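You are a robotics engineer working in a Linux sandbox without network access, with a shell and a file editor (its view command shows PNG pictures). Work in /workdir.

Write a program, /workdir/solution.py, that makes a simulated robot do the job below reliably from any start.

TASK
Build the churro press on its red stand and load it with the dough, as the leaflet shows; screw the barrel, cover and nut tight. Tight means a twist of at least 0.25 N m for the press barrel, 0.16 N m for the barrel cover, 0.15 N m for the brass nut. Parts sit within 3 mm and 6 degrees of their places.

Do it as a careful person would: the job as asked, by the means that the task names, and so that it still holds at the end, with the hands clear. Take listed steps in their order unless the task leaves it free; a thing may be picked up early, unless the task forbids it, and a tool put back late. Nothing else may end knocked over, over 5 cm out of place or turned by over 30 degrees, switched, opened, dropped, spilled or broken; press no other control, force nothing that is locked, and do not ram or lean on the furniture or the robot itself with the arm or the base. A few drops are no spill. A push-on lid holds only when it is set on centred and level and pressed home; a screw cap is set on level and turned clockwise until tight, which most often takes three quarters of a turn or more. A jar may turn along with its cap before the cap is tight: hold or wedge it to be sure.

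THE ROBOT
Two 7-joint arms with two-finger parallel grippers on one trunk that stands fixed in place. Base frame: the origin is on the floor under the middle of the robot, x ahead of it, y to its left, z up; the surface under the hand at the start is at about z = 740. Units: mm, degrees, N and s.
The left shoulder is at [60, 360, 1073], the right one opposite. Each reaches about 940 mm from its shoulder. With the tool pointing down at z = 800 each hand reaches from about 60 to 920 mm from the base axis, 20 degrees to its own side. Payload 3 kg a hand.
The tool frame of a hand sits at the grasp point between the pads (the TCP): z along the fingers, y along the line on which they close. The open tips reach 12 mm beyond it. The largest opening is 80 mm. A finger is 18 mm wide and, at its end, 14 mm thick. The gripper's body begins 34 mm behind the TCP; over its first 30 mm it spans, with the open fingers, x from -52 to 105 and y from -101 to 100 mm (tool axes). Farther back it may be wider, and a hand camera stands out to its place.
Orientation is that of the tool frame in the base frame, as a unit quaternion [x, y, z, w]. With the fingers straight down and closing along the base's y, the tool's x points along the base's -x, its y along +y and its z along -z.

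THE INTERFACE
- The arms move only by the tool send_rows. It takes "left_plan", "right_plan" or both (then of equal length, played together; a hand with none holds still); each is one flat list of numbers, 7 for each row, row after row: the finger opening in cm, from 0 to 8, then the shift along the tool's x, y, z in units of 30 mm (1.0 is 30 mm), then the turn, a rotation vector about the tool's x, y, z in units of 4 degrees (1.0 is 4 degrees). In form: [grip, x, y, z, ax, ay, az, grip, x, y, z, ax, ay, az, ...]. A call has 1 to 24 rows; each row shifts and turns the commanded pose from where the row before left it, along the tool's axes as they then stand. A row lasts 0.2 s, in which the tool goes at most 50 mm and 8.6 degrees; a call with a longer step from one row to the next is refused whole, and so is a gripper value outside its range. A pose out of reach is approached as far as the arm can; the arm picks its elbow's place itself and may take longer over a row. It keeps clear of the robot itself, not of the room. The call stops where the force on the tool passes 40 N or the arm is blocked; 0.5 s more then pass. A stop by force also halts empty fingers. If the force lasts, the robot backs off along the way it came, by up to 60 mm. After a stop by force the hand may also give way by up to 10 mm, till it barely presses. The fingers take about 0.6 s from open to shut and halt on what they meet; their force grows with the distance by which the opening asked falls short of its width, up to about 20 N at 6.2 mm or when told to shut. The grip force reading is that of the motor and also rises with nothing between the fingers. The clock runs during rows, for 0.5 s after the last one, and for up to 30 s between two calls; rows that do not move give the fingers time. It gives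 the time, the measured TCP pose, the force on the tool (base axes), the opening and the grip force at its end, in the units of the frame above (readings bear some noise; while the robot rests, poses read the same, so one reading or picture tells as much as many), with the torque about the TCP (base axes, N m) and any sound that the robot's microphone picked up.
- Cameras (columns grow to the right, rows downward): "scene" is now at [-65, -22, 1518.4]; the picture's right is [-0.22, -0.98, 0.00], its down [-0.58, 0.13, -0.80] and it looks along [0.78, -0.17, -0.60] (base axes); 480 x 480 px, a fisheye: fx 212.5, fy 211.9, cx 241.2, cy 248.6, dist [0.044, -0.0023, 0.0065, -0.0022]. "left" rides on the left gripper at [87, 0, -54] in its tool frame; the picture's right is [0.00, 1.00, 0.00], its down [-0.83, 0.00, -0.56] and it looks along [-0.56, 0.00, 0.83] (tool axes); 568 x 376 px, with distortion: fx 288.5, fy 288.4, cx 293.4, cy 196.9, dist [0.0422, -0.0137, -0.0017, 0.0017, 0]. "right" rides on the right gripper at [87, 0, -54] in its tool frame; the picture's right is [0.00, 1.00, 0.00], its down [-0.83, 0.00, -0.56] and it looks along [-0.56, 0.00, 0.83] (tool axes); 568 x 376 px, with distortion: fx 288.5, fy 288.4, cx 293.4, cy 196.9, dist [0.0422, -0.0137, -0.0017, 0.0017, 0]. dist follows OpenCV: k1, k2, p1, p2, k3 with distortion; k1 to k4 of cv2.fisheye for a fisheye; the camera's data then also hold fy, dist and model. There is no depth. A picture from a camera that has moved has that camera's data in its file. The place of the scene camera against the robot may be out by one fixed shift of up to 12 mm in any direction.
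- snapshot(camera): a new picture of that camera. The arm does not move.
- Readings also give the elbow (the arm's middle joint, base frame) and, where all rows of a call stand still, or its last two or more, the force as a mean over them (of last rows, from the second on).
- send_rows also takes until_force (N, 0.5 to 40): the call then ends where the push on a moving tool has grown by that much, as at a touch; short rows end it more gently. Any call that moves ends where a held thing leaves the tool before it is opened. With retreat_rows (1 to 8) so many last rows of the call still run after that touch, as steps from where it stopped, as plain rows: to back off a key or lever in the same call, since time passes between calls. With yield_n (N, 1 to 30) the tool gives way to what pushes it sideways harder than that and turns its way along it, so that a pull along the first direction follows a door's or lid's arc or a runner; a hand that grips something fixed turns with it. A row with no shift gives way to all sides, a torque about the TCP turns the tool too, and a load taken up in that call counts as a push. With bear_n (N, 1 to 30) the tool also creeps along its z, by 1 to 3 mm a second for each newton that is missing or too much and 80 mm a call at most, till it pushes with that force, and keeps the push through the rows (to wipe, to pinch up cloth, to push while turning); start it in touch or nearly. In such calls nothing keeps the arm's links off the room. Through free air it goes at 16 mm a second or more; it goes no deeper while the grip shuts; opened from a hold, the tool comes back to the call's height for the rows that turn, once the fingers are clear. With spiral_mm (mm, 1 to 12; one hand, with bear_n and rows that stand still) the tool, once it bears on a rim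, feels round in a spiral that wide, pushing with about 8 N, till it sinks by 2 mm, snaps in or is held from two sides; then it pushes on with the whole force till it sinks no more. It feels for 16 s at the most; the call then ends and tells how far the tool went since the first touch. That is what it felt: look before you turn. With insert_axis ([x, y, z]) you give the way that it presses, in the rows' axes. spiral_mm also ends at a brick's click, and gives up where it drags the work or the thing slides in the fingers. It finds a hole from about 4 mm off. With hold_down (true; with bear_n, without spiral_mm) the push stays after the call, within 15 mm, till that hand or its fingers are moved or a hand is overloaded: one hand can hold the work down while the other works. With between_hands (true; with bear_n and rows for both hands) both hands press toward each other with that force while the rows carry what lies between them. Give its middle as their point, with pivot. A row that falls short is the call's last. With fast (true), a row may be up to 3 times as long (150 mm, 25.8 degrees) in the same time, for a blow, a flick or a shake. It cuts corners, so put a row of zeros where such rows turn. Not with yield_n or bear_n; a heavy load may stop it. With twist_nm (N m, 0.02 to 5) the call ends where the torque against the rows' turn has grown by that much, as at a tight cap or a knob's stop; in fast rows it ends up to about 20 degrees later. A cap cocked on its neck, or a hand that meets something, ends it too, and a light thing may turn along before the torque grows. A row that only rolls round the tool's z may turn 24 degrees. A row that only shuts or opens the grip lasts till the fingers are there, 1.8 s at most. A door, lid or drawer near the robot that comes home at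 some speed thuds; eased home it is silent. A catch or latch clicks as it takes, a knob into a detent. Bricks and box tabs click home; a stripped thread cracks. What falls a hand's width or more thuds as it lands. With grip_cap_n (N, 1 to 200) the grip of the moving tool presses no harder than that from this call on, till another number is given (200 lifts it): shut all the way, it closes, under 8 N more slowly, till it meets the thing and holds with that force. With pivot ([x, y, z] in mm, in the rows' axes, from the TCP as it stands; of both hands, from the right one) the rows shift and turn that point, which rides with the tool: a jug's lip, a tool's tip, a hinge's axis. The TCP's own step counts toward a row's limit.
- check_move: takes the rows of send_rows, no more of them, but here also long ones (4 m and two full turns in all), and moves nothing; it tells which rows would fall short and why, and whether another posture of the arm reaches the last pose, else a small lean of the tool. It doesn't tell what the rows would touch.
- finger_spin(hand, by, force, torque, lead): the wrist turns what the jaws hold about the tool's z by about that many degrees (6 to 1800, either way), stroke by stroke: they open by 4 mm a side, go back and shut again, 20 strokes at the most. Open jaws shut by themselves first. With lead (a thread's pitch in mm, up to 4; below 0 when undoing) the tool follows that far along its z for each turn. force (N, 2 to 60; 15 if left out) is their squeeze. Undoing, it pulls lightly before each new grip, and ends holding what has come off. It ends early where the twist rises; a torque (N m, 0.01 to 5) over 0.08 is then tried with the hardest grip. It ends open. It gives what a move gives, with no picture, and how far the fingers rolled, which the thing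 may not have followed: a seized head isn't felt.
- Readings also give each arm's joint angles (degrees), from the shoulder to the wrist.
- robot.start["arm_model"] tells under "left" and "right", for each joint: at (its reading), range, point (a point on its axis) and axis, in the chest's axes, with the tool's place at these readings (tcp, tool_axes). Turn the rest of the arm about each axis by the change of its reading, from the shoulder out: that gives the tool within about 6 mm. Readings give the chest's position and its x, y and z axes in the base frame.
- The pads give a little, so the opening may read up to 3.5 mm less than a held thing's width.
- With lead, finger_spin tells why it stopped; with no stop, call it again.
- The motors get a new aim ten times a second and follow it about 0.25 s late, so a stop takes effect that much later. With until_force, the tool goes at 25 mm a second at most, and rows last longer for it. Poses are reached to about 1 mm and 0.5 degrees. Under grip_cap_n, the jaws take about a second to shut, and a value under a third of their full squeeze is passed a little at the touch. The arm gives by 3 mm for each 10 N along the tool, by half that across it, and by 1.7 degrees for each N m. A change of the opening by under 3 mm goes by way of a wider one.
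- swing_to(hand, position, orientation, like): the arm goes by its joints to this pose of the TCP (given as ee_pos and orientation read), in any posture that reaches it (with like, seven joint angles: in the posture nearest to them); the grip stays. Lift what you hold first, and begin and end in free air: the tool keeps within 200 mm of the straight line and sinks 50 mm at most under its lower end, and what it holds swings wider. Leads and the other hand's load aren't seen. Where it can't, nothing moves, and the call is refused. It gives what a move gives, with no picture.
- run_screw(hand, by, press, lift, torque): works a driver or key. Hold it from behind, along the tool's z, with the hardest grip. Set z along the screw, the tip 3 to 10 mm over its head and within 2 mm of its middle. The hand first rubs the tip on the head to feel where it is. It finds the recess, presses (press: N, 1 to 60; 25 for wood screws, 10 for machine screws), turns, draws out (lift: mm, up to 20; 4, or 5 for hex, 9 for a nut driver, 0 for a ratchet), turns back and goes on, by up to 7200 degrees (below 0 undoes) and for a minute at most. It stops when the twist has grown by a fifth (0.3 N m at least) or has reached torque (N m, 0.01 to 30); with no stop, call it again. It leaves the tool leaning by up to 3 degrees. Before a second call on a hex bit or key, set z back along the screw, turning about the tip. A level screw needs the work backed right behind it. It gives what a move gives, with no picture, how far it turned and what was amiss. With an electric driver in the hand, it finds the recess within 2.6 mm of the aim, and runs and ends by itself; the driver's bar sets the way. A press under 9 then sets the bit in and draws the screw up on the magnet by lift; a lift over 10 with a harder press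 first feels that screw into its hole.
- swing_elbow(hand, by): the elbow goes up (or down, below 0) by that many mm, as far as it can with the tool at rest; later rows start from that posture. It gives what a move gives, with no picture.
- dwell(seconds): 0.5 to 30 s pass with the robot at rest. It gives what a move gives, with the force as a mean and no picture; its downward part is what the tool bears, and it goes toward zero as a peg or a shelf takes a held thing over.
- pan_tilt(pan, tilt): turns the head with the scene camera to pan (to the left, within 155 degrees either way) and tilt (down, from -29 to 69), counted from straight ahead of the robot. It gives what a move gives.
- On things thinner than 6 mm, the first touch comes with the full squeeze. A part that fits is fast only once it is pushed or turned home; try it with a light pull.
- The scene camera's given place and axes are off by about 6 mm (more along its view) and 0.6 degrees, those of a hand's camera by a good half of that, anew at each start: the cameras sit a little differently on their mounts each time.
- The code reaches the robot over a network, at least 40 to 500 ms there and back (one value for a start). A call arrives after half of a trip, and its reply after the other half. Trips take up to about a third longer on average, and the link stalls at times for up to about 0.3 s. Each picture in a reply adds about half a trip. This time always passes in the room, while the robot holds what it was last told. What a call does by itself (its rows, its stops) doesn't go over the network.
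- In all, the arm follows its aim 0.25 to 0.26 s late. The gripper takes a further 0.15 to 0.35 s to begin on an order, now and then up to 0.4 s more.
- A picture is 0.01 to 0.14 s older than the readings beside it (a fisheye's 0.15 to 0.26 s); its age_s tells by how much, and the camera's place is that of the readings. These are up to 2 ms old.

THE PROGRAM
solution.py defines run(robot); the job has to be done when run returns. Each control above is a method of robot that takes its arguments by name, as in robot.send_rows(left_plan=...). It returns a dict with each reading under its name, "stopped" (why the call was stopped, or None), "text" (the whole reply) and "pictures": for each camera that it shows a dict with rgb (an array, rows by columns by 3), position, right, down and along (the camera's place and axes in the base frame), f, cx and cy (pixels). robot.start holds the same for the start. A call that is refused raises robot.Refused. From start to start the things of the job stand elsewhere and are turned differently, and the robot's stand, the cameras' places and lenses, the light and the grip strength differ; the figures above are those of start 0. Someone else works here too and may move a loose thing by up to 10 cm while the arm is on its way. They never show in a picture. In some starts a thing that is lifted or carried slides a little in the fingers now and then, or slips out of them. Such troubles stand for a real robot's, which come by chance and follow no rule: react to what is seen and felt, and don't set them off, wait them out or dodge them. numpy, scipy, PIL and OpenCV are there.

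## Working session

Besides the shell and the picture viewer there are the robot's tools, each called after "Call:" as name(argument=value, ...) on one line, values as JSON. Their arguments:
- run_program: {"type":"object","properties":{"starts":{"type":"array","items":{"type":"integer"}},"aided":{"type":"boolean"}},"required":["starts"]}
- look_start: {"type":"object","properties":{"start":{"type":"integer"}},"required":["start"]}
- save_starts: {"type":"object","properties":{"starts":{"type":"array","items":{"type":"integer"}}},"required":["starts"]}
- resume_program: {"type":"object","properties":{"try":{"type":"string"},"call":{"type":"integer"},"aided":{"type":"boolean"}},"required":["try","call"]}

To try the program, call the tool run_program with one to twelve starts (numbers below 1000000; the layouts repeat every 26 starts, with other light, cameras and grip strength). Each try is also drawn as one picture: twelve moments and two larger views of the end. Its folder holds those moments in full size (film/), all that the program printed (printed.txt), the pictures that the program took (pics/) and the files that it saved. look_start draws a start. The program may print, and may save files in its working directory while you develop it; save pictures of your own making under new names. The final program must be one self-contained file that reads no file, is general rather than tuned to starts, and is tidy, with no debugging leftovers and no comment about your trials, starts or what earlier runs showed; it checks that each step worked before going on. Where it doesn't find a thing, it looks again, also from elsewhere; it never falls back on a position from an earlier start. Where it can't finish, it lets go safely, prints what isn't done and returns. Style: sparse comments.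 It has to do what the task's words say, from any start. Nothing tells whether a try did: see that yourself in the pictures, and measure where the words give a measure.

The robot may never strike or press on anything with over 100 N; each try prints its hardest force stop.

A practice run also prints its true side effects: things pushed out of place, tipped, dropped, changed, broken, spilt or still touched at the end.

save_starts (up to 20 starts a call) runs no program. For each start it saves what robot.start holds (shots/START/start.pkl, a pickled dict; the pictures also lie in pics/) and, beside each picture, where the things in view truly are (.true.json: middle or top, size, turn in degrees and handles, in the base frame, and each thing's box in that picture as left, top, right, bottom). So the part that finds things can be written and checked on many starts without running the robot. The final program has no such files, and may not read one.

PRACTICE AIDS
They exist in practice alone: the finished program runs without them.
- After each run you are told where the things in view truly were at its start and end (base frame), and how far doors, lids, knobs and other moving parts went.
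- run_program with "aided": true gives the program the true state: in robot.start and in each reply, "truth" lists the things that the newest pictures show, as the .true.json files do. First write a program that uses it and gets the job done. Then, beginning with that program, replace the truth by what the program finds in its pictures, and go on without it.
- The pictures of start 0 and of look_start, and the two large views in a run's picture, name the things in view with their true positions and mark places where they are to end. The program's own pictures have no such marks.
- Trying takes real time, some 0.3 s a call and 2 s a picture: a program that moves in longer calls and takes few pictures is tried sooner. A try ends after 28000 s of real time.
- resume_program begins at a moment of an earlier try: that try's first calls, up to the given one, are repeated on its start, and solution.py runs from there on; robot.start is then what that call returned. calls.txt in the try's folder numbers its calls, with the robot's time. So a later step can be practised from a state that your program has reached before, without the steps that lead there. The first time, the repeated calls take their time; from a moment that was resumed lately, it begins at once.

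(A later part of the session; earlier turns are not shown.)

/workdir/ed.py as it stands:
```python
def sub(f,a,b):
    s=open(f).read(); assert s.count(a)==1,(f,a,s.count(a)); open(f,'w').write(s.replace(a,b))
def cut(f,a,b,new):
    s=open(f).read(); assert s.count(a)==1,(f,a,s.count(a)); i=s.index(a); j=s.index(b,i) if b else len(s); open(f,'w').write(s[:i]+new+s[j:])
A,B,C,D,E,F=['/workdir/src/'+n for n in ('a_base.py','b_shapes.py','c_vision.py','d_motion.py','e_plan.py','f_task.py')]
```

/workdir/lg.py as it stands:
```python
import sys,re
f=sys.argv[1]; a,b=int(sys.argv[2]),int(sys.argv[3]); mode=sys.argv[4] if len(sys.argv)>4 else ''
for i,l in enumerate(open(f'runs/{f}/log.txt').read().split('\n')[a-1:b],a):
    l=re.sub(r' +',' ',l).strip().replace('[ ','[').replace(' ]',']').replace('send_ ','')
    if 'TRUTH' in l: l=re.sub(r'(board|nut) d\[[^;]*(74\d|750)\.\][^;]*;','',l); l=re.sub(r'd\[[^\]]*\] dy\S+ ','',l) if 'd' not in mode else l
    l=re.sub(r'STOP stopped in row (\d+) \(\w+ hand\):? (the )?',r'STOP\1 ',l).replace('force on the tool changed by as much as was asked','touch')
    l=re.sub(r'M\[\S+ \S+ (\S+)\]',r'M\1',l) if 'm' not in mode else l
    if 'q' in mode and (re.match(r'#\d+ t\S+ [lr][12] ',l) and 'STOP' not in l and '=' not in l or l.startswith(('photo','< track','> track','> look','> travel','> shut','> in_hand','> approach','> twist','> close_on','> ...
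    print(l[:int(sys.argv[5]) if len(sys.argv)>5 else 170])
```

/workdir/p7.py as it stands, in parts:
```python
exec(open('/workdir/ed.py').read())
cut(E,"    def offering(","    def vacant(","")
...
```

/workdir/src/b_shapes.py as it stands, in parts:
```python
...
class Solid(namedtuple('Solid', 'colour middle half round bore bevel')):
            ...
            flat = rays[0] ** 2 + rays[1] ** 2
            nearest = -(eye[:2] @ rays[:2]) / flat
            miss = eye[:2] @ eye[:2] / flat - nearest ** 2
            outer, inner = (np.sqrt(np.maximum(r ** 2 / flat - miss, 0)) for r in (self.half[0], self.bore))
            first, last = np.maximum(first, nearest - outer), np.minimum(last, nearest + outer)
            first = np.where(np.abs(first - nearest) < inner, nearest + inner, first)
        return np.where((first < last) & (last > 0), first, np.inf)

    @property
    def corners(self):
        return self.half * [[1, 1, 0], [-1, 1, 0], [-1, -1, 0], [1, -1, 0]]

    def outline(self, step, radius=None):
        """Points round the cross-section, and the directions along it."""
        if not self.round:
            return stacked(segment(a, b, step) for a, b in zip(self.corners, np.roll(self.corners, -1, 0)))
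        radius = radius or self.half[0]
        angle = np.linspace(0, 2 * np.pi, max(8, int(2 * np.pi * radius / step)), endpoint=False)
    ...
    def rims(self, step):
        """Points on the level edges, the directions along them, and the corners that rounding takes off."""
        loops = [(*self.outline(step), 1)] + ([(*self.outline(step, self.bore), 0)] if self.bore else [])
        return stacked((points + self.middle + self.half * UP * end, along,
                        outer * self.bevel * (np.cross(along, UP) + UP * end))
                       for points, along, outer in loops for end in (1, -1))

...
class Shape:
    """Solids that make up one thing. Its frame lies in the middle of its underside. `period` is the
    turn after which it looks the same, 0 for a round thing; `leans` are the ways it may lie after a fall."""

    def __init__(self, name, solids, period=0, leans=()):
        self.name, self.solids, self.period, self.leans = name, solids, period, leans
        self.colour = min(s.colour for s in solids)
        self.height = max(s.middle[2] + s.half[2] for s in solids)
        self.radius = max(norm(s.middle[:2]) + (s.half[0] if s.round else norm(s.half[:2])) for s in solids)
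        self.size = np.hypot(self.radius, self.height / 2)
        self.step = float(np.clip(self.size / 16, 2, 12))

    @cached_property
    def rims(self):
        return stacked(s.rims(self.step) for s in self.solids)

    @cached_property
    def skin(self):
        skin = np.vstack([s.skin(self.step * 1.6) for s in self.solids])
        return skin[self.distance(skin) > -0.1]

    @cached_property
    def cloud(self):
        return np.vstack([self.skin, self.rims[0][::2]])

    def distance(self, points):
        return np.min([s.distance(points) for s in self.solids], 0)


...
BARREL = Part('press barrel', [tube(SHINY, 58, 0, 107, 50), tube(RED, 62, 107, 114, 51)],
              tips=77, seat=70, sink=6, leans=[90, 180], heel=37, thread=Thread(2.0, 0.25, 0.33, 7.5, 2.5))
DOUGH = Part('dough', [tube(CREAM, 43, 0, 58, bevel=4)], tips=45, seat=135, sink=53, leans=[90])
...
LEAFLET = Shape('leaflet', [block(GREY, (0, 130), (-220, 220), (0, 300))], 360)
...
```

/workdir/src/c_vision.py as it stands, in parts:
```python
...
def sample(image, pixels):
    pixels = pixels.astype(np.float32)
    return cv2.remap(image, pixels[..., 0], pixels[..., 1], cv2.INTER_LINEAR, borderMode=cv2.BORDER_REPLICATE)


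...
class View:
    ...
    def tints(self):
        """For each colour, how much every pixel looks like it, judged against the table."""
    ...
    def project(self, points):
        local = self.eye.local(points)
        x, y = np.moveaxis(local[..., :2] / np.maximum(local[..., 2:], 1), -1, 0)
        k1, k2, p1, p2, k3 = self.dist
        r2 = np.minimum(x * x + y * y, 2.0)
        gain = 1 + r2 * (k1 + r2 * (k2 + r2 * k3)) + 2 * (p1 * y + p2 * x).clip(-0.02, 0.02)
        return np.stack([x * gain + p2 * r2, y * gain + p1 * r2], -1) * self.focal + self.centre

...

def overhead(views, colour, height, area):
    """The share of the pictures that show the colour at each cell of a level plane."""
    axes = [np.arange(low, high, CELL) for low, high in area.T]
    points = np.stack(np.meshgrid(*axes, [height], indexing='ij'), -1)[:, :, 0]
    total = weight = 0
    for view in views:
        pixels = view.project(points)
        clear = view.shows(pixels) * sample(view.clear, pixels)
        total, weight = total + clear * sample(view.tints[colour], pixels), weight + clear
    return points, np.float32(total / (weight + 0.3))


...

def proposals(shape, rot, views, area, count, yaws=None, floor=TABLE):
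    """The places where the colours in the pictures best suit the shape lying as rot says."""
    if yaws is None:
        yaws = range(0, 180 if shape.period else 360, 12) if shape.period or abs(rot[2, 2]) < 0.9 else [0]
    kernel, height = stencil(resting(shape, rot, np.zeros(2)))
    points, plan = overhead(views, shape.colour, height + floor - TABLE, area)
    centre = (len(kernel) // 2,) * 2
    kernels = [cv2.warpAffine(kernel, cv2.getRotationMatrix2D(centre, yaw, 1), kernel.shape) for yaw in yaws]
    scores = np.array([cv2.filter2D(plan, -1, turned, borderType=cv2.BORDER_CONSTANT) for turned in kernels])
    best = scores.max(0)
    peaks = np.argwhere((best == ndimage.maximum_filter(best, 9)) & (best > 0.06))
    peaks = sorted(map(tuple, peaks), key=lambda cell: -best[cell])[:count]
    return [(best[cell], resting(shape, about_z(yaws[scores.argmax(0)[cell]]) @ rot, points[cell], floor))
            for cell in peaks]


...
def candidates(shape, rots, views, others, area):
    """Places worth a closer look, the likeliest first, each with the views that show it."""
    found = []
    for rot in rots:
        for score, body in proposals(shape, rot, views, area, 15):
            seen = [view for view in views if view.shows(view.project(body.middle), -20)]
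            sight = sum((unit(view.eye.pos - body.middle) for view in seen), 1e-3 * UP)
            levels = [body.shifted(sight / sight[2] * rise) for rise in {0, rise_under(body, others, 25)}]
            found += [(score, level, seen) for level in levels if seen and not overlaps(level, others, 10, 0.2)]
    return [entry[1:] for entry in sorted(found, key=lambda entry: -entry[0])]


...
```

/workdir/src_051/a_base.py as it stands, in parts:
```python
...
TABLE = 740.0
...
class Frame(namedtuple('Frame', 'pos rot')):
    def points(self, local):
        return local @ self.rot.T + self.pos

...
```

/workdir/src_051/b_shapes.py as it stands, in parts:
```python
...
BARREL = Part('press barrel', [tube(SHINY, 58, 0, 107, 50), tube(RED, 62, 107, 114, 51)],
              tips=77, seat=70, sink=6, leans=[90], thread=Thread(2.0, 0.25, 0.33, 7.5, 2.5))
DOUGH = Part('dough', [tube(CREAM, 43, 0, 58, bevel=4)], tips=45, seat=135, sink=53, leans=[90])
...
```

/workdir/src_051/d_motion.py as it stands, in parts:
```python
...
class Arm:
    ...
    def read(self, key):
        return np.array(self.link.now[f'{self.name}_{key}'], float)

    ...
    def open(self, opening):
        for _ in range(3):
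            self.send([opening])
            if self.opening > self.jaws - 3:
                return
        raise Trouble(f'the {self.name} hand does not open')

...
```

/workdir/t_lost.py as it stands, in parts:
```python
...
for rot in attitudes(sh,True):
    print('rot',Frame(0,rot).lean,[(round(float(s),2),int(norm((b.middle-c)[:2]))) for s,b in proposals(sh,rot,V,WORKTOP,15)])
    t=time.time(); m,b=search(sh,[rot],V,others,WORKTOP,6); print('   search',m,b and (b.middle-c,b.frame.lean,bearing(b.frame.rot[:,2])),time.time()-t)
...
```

View /workdir/view.png

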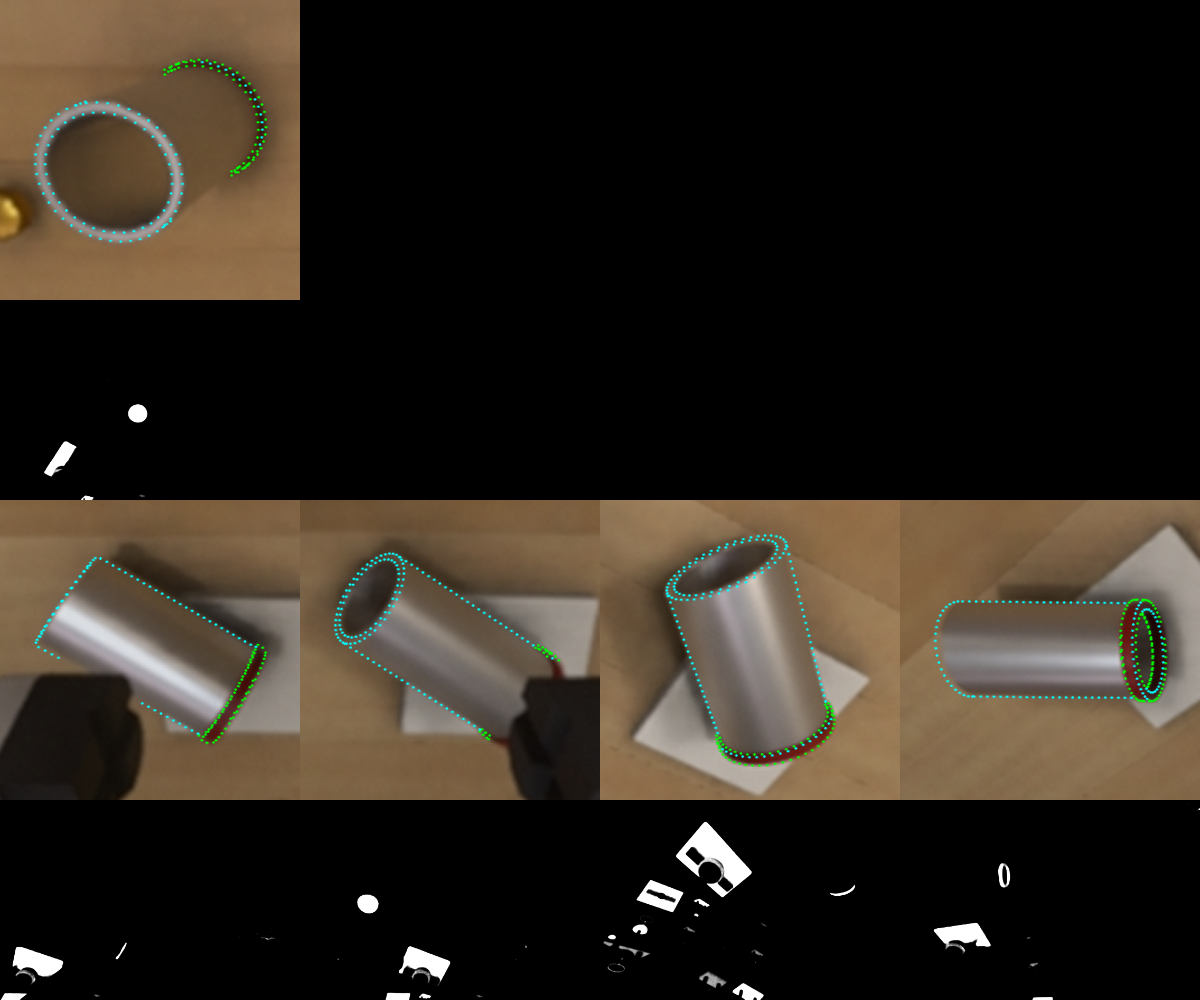

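```bash
cd /workdir && export OMP_NUM_THREADS=1 OPENBLAS_NUM_THREADS=1 && cat > p8.py <<'EOF'
exec(open('/workdir/ed.py').read())
sub(B,"leans=[90, 180], heel=37, thread","leans=[90], thread")
cut(C,"    @cached_property\n    def clear(self):","    @property\n    def eye",'''    def mask(self, clouds):
        """1 where the hull of one of the clouds shows, or nearly."""
        mask = np.zeros(self.rgb.shape[:2], np.float32)
        for cloud in clouds:
            cv2.fillConvexPoly(mask, cv2.convexHull(np.int32(self.project(cloud))), 1)
        return cv2.dilate(mask, np.ones((9, 9)))

    @cached_property
    def clear(self):
        """1 where the fingers are not in the way."""
        return 1 - self.mask(self.tool.points(solid.rims(2)[0]) for solid in self.hand.shape.solids)

''')
sub(C,'''def overhead(views, colour, height, area):
    """The share of the pictures that show the colour at each cell of a level plane."""
''','''def overhead(views, colour, height, area, known):
    """The share of the pictures that show the colour at each cell of a level plane. Known bodies count little."""
    explained = [body.cloud for body in known if body.shape.colour == colour or body.shape is LEAFLET]
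''')
sub(C,"""        total, weight = total + clear * sample(view.tints[colour], pixels), weight + clear
""","""        tint = view.tints[colour] * (1 - 0.8 * view.mask(explained))
        total, weight = total + clear * sample(tint, pixels), weight + clear
""")
sub(C,"def proposals(shape, rot, views, area, count, yaws=None, floor=TABLE):","def proposals(shape, rot, views, area, count, yaws=None, floor=TABLE, known=()):")
sub(C,"height + floor - TABLE, area)","height + floor - TABLE, area, known)")
sub(C,"proposals(shape, rot, views, area, 15):","proposals(shape, rot, views, area, 15, known=others):")
EOF
python p8.py; sed -i 's/WORKTOP,15)/WORKTOP,15,known=others)/' t_lost.py; python t_lost.py 054_start213 407 barrel;  python t_lost.py 054_start213 442 barrel 16; python t_lost.py 054_start213 442 barrel 24; python lg.py 054_start213 195 240 qd 150;  python lg.py 054_start213 335 416 qd 150 | grep -v swing
```

```text
[628. 280. 781.] 88 142.0
rot 0.0 [(0.1, 16), (0.08, 398), (0.07, 411), (0.07, 100), (0.07, 44), (0.06, 68)]
   search 0.19523984329181385 (array([ 198.04, -347.97,   16.  ]), 4.7536104815230715e-06, 147.6664251558001) 0.6701245307922363
rot 90.0 [(0.36, 106), (0.35, 18), (0.14, 422), (0.13, 490), (0.13, 443), (0.13, 472), (0.13, 408), (0.12, 456), (0.11, 444), (0.1, 441), (0.09, 316), (0.09, 290), (0.08, 351), (0.08, 245), (0.08, 193)]
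   search 0.6726726292935259 (array([-1.51, -0.35,  2.  ]), 89.9998257239907, 55.26377636566642) 0.940446138381958
true fit 0.6728684109750922 [-1.52 -0.37  2.  ] 89.99983992685269 55.27956602750584 0.6092687700359634 0.7431070173864663
[628. 280. 781.] 88 142.0
rot 0.0 [(0.08, 50), (0.07, 44), (0.07, 97), (0.06, 8)]
   search 0.052481454277932084 (array([29.76, 92.91, 28.  ]), 3.2465858510792826e-05, 137.33624464733515) 0.8281276226043701
rot 90.0 [(0.42, 106), (0.37, 22), (0.34, 1), (0.25, 111), (0.14, 420), (0.14, 443), (0.13, 492), (0.12, 474), (0.11, 413), (0.11, 456), (0.1, 438), (0.09, 471), (0.09, 455), (0.09, 293), (0.08, 444)]
   search 0.6754291278153532 (array([-1.4 , -0.76,  2.  ]), 89.99977251787227, 55.406262950332085) 1.1750760078430176
true fit 0.6754893624066189 [-1.4  -0.77  2.  ] 89.99976607668896 55.42661204040064 0.6188549816311718 0.7373066263792961
[628. 280. 781.] 88 142.0
rot 0.0 [(0.09, 45), (0.07, 97)]
   search 0.057045128449905974 (array([30.98, 91.27, 28.  ]), 0.0, 119.04860353731448) 0.7323951721191406
rot 90.0 [(0.42, 106), (0.39, 18), (0.15, 420), (0.14, 443), (0.13, 492), (0.13, 476), (0.13, 456), (0.11, 396), (0.11, 412), (0.11, 450), (0.1, 435), (0.09, 299), (0.09, 450), (0.08, 245), (0.08, 390)]
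   search 0.6773116224707356 (array([-1.25, -0.67,  2.  ]), 89.99962339928742, 55.49499426473097) 1.8061368465423584
true fit 0.6781867406553549 [-1.25 -0.66  2.  ] 89.99962825981244 55.47334225121127 0.6300023090009996 0.7300564595232362
#101 t206.0 r17 ([370.1 -39.1 814.2] y145.8 t0.1) F[0.6 0.5 -1.1] M0.03 w80.0
#102 t207.4 swing r ([370. -39.8 815.5] y145.7 t0.0) F[0.3 0. 1.1] M0.01 w80.0 j [34. 14. 10. 147. -8. 19. -94.]
#104 t212.0 r16 ([370.6 -39.9 816.5] y46.1 t0.1) F[0.9 0.8 -0.5] M0.00 w80.0
#105 t213.6 swing r ([370.4 -39.5 816.1] y46.1 t0.1) F[0. -0.3 -0.9] M0.00 w80.0 j [36. 14. 8. 147. -6. 19. 4.]
#107 t218.2 r16 ([370.7 -39.8 816.6] y-54.1 t0.2) F[-0.5 -0.5 -0.2] M0.00 w80.0
#108 t219.8 swing r ([369.7 -39.4 816.1] y-54.0 t0.2) F[0.1 0.5 0.1] M-0.03 w80.0 j [36. 14. 9. 147. -6. 19. 104.]
> examine nozzle collar []
> free nozzle collar
> set_aside nozzle collar
> take nozzle collar
#110 t228.7 r15 ([450.3 -519.7 1098.5] y0.2 t-0.2) F[-0.4 0. -0.2] M-0.01 w80.0
#111 t230.3 swing r ([450.1 -520.4 1100.4] y0.2 t-0.2) F[0.6 -0.1 0.4] M0.02 w80.0 j [-10. -24. -11. 138. -5. 65. -18.]
#112 t234.6 l17 ([368.8 -39. 804.3] y29.9 t0.1) F[0.5 -0.1 0.9] M0.01 w79.8
#113 t236.2 swing l ([370.3 -39.8 804.1] y29.9 t0.1) F[0.5 -0.6 -0.2] M-0.03 w79.8 j [42. 22. 10. 135. -9. 22. 89.]
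TRUTH collar d[-0.4 1. -0.] dy-0 T[371. -41. 753.] y45 t180; nozzle d[-1.5 1.1 0.] dy0 T[405. 120. 747.] y24 t0;
< approach Move(5.1 left ([370.6 -40. 769.] y30.0 t0.0) o80 None)
#116 t242.0 l8 ([371.2 -40. 769.2] y29.9 t0.0) F[0. -0.1 -0.7] M-0.02 w79.8 until_force=7
#118 t245.8 l5 ([370.6 -40.1 804.5] y29.9 t0.0) F[0.1 0.5 -2.] M-0.01 w58.7
< take left
> hand_over left
#119 t250.1 l17 ([560.4 0.8 999.8] y90.0 t90.0) F[-0.2 -0.2 -1.8] M0.03 w58.7
#120 t252.7 swing l ([559.9 0.1 1000.3] y90.0 t89.9) F[-0.6 -0.4 -1.1] M0.00 w0.0 j [2. 21. 17. 124. 102. 74. 33.] heard: thud stopped (left hand): th
! travel the nozzle collar slipped out of the fingers
! hand_over the nozzle collar slipped out of the fingers
! set_aside the nozzle collar slipped out of the fingers
! mount the nozzle collar slipped out of the fingers
! step the nozzle collar slipped out of the fingers
> recover nozzle collar 2
> free_hands
#174 t366.2 l5 ([560.5 42.1 999.5] y90.3 t90.3) F[-0.1 -0.1 -0.2] M0.01 w79.8
#175 t370.9 l19 ([449.4 522. 1099.7] y0.1 t-0.1) F[-0.4 -0.3 -1.] M-0.02 w79.8
< hand_over right
> put_down right
#177 t377.8 r24 ([416.2 -37.6 847.7] y70.1 t21.0) F[-0.6 -0.2 -0.9] M0.02 w46.4
#178 t380.4 r9 ([369.7 -39.9 801.6] y119.8 t-0.5) F[-1.1 0. 0.1] M0.01 w46.6
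> shifted_load <nozzle collar [370. -40.2 787.7] y-75 l0.2>
< shifted_load <nozzle collar [366.5 -34.3 785.5] y-73 l4.0>
! look the nozzle collar has shifted in the fingers
TRUTH collar d[-0.5 1.7 -0.5] dy-2 T[367. -36. 786.] y109 t0; nozzle d[-1.5 1.1 0.] dy0 T[405. 120. 747.] y24 t0;
! approach the nozzle collar has shifted in the fingers
! put_down the nozzle collar has shifted in the fingers
! set_aside the nozzle collar has shifted in the fingers
! mount the nozzle collar has shifted in the fingers
! step the nozzle collar has shifted in the fingers
> recover nozzle collar 3
> free_hands
> put_down right
> shifted_load <nozzle collar [370.1 -40.4 788.1] y-73 l0.3>
TRUTH collar d[-0.9 1.6 -0.9] dy-1 T[371. -42. 789.] y108 t4; nozzle d[-1.5 1.1 0.] dy0 T[405. 120. 747.] y24 t0;
< approach Move(-0.1 right ([372.9 -44.9 769.3] y120.0 t3.7) o69 None)
#185 t391.1 r14 ([373.6 -45. 768.5] y119.7 t3.7) F[0.1 -1. 1.5] M0.00 w46.4 until_force=4 STOP14 touch; the commanded pose now
#186 t392.4 r2 ([373.3 -44.9 768.5] y120.0 t3.7) F[0.6 0.6 0.7] M0.01 w46.4 until_force=4 STOP2 touch; the commanded pose now l
> let_go right 69.5 795
> step nozzle collar
> mount nozzle collar
> make_room
> examine nozzle collar
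> photographs right [([370.4 -40. 816.] y145.9 t0.0) ([370.4 -40. 816.] y45.9 t0.0) ([370.4 -40. 816.] y-54.1 t0.0)]
#189 t397.7 r6 ([370.6 -40.1 815.5] y146.0 t0.1) F[0.3 0.2 -0.4] M0.03 w80.0
#191 t402.3 r16 ([369.7 -40. 815.7] y46.1 t0.1) F[0.7 0.4 -0.6] M-0.02 w80.0
#194 t408.4 r16 ([370.9 -40.2 816.2] y-54.0 t-0.1) F[0.1 -0.6 0.4] M0.02 w80.0
> examine nozzle collar []
> take nozzle collar
#197 t416.7 r24 ([371.8 -39.5 804.5] y121.3 t0.1) F[0.2 0.6 0.] M-0.01 w72.0
#198 t419.1 r8 ([371.4 -40.8 801.4] y168.5 t-0.2) F[0. -0.7 0.] M-0.02 w72.0
TRUTH nozzle d[-1.5 1.1 0.] dy0 T[405. 120. 747.] y24 t0;
< approach Move(0.4 right ([371.5 -40.7 765.5] y168.5 t0.0) o71 None)
#203 t426.5 r8 ([371.8 -40.3 764.5] y168.4 t0.0) F[0.4 0.1 -0.6] M-0.03 w72.0 until_force=7
#205 t430.3 r5 ([371.5 -40.4 800.2] y168.4 t0.0) F[-0.4 0.7 -1.7] M0.01 w46.9
! take the nozzle collar slipped out of the fingers
! mount the nozzle collar slipped out of the fingers
! step the nozzle collar slipped out of the fingers
> recover nozzle collar 4
```

```bash
cd /workdir && export OMP_NUM_THREADS=1 OPENBLAS_NUM_THREADS=1 && grep -n 'explained\|heel' src/*.py | cut -c1-140; ls runs/054_start218/pics | wc -l; n=$(grep -n 'not where it was' runs/054_start218/log.txt | head -1 | cut -d: -f1); m=$(grep -n 'step sabotage' runs/054_start218/log.txt | head -1 | cut -d: -f1); python lg.py 054_start218 $((m-14)) $((n+2)) d 150 | grep -v 'swing\|> travel\|^#[0-9]* t[0-9.]* [lr][0-9][0-9] '; tail -5 runs/054_start218/log.txt | cut -c1-200
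```

```text
src/b_shapes.py:130:    `seat` above the table, and then drops or is screwed down by `sink`. One with a `heel` is
src/b_shapes.py:133:    def __init__(self, name, solids, tips, seat, sink=0.0, period=0, leans=(), heel=0, thread=None):
src/b_shapes.py:135:        self.tips, self.seat, self.sink, self.heel, self.thread = tips, seat, sink, heel, thread
src/b_shapes.py:182:    tips=13.5, seat=46, period=180, leans=[180], heel=9)
src/c_vision.py:268:    explained = [body.cloud for body in known if body.shape.colour == colour or body.shape is LEAFLET]
src/c_vision.py:275:        tint = view.tints[colour] * (1 - 0.8 * view.mask(explained))
src/e_plan.py:35:    if load.shape.heel and abs(tilt) > 118:
src/e_plan.py:180:            tips = part.tips if axis[2] > 0 else part.heel or part.height - 2
src/f_task.py:193:        self.put_down(self.hand_over(arm) if part.heel and arm.held.frame.lean > 135 else arm)
768
> approach None
> look right None
photo #88 right j [43. 25. 9. 132. -10. 24. 60.]
TRUTH collar d[-1.8 0.3 -0.3] dy-3 T[372. 60. 788.] y33 t177;
< approach Move(-0.1 right ([369.8 60. 766.4] y0.0 t0.1) o69 None)
#89 t185.8 r1 ([370. 60.4 801.1] y0.1 t0.1) F[0.1 -1.5 -0.4] M0.03 w58.2
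#91 t190.8 r2 ([370.1 60.1 766.2] y0.1 t0.0) F[-0.3 -0.3 0.] M0.00 w58.5 until_force=4 STOP2 touch; the commanded pose now l
> let_go right 69.5 796
#92 t192.4 r1 ([370.2 60.1 766.2] y0.1 t0.0) F[0.2 0.1 0.2] M-0.03 w69.4
#93 t193.6 r2 ([369.7 59.8 796.1] y0.1 t-0.0) F[0.6 -0.3 -0.4] M0.01 w69.4
! step sabotage
> recover nozzle collar 1
> free_hands
> let_go right 82.4 836
#94 t194.9 r1 ([369.6 59.7 796.4] y0.1 t-0.0) F[-0.7 0.5 -0.8] M-0.02 w80.1
#95 t196.7 r5 ([369.3 59.4 836.] y0.1 t-0.0) F[0.6 0.2 0.3] M0.00 w80.1
> scan [[430 440 1120 0 15] [430 130 1120 0 15] [660 90 1080 25 0] [680 470 1080 -35 0]] []
> photographs left [([430. 440. 1120.] y0.0 t15.0) ([430. 130. 1120.] y0.0 t15.0) ([660. 90. 1080.] y25.0 t0.0) ([680. 470. 1080.] y-35.0 t0.0)]
#98 t204.0 l4 ([430.1 439.1 1120.3] y0.5 t15.3) F[0.3 -1.4 -0.3] M-0.02 w79.6
photo #99 left j [-12. -22. 1. 132. -2. 85. -10.]
#100 t206.9 l9 ([431. 129. 1120.5] y0.5 t15.3) F[-0.7 1.3 -0.5] M0.02 w79.6
photo #102 left j [20. -14. 8. 124. 9. 82. 25.]
#103 t211.2 l8 ([660.1 89.6 1079.8] y24.7 t-0.0) F[0.8 0.2 0.] M0.01 w79.6
photo #104 left j [22. 19. 2. 91. -1. 69. 50.]
photo #107 left j [-5. 14. -6. 99. 2. 67. -46.]
> photographs right [([430. -440. 1120.] y0.0 t15.0) ([430. -130. 1120.] y0.0 t15.0) ([660. -90. 1080.] y-25.0 t0.0) ([680. -470. 1080.] y35.0 t0.0)]
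#108 t218.2 l8 ([449.2 519. 1100.] y-0.1 t-0.2) F[-0.1 -0.2 -0.6] M-0.01 w79.6
#110 t220.8 r4 ([430.1 -438.9 1119.8] y0.1 t14.9) F[-0.5 0.6 0.2] M-0.02 w80.1
photo #112 right j [-10. -22. -1. 132. -3. 84. -10.]
#113 t224.8 r9 ([429.9 -129.9 1120.5] y0.1 t14.9) F[-0.2 -0.3 0.6] M-0.02 w80.1
photo #115 right j [23. -13. 5. 124. 8. 82. 26.]
#116 t229.0 r8 ([658.5 -89.8 1080.1] y-25.1 t0.0) F[0.6 0.2 -0.8] M0.02 w80.1
photo #118 right j [18. 19. 7. 92. -2. 69. 51.]
photo #120 right j [-9. 14. -2. 99. 0. 67. -45.]
> find nozzle collar [] least=0.52
< find True
> step nozzle collar
> mount nozzle collar
> make_room
> examine nozzle collar
> look_around [372.8 59.4 816.]
> photographs left [([372.8 59.4 816.] y56.1 t0.0) ([372.8 59.4 816.] y-43.9 t0.0) ([372.8 59.4 816.] y-143.9 t0.0)]
#121 t238.7 r8 ([449.8 -519.8 1099.9] y0.2 t-0.2) F[0.1 -0.4 -0.5] M0.01 w80.1
photo #124 left j [29. 13. 13. 149. -10. 19. 107.]
photo #127 left j [30. 13. 12. 149. -9. 18. 6.]
photo #130 left j [27. 13. 15. 149. -11. 18. -92.]
> examine nozzle collar []
> free nozzle collar
> set_aside nozzle collar
> take nozzle collar
> approach nozzle collar
> look right nozzle collar
photo #135 right j [35. 16. 11. 147. -11. 17. 10.]
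> track nozzle collar
> find nozzle collar [] [[270. -265.4]
[595.1 207.7]]
< find False
< track False
! look the nozzle collar is not where it was
! approach the nozzle collar is not where it was
! take the nozzle collar is not where it was
 > free_hands
  > let_go right 93.1 1000
   #1256 t2385.8 send_ r1 ([ 739.4 -400.  1039.7] y-0.2 t20.3) F[0.1 0.  0.3] M[0.04 0.02 -0.03] w80.1 
   #1257 t2386.9 send_ r2 ([ 739.9 -400.  1044.4] y-0.2 t19.8) F[-1.  -1.   0.1] M[0.00 -0.02 -0.01] w80.1 
 #1258 t2389.7 send_ r10 ([ 449.9 -520.  1099.2] y-0.0 t0.1) F[0.5 0.  0.3] M[0.03 0.00 0.04] w80.1 
```

```bash
cd /workdir && ls && cat build.sh && wc -l src/*.py && awk 'length>120' src/*.py | wc -l && cat exp_sab2.py
```

```text
build.sh
camu.py
dev.py
devhooks.py
e1.py
e2.py
e3.py
e4.py
e5.py
e6.py
ed.py
ex1.py
ex10.py
ex11.py
ex12.py
ex13.py
ex2.py
ex3.py
ex4.py
ex5.py
ex6.py
ex7.py
ex8.py
ex9.py
exlib.py
exp_drop.py
exp_flip.py
exp_hang.py
exp_rim.py
exp_sab.py
exp_sab2.py
exp_tw.py
held.txt
layouts.py
lg.py
lib0.py
lying.pkl
mont.py
p1.py
p2.py
p3.py
p4.py
p5.py
p6.py
p7.py
p8.py
pics
runs
shots
solution.py
src
src_021
src_024
src_028
src_030
src_031
src_045
src_046
src_050
src_051
start0
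sv.py
t_215.py
t_218.py
t_97.py
t_acc.py
t_cal.py
t_close.py
t_col.py
t_col2.py
t_dbg.py
t_det.py
t_det2.py
t_dough.py
t_find.py
t_find2.py
t_find3.py
t_find4.py
t_flip.py
t_hand.py
t_held.py
t_held2.py
t_ik.py
t_ik2.py
t_ik3.py
t_in.py
t_late.py
t_lost.py
t_margin.py
t_moved.py
t_noz.py
t_perch.py
t_plan.py
t_set.py
t_sharp.py
t_sl2.py
t_slide.py
t_steady.py
t_track.py
t_v.py
t_wind.py
tw.py
tw2.py
up.py
v
v1.png
view.png
#!/bin/sh
cd /workdir; cat src/[a-f]_*.py > solution.py
[ "$1" = final ] || cat devhooks.py >> solution.py
python -c "import ast;ast.parse(open('/workdir/solution.py').read())"; wc -l solution.py
   101 src/a_base.py
   215 src/b_shapes.py
   600 src/c_vision.py
   262 src/d_motion.py
   389 src/e_plan.py
   504 src/f_task.py
  2071 total
0


_mount = Job.mount
_done = {}


def _true(part):
    return [(x['centre'], x['tilt']) for x in _S['seen'] if _SH.get(x['name'].split()[-1]) is part]


def _sab_mount(self, part):
    scene = self.scene
    if part in (COLLAR, BARREL) and part not in _done:
        _done[part] = 1
        self.make_room()
        self.free(part)
        b = scene.bodies[part]
        scene.bodies[part] = Body(part, b.frame.then(Frame(UP * part.height, about_y(180))))
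        real = Scene.track, Job.watch_load, Job.shut
        Scene.track, Job.watch_load, Job.shut = (lambda *a: True), (lambda *a: None), (lambda s, arm, b: arm.play([0]))
        try:
            self.set_aside(part)
        finally:
            Scene.track, Job.watch_load, Job.shut = real
        print('SABOTAGE', _fmt(scene.bodies[part]), _true(part))
        scene.forget(part)
        raise Trouble('sabotage')
    if part is HANDLE and _done.get(part, 0) < 4 and scene.bodies[part].frame.lean < 45:
        _done[part] = _done.get(part, 0) + 1
        self.free(part)
        arm = self.take(part, self.plan.spot)
        self.travel(arm, Pose(vec(480, arm.side * 330, 950), 0.0))
        self.link('send_rows', **{arm.name + '_plan': [0, 0, 0, 0, arm.side * 2.0, 0, 0] * 10})
        d = arm.frame.rot.T @ vec(0, 0, -20.5) / 30
        self.link('send_rows', **{arm.name + '_plan': [0, *map(float, d), 0, 0, 0] * 5}, until_force=6)
        self.link('send_rows', **{arm.name + '_plan': [8, 0, 0, 0, 0, 0, 0] + [8, 0, 0, -1.5, 0, 0, 0] + [8, *map(float, -d), 0, 0, 0] * 5 + [8, 0, 0, 0, -arm.side * 2.0, 0, 0] * 10})
        arm.load, arm.jaws = None, 80.0
        arm.sync()
        self.photograph(arm)
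        print('SABOTAGE handle', _true(part))
        scene.forget(part)
        raise Trouble('sabotage')
    if part is HANDLE:
        _done[part] = 9
    return _mount(self, part)


Job.mount = _sab_mount
Job.tighten_nut = Job.turn_handle = lambda *a: None
```

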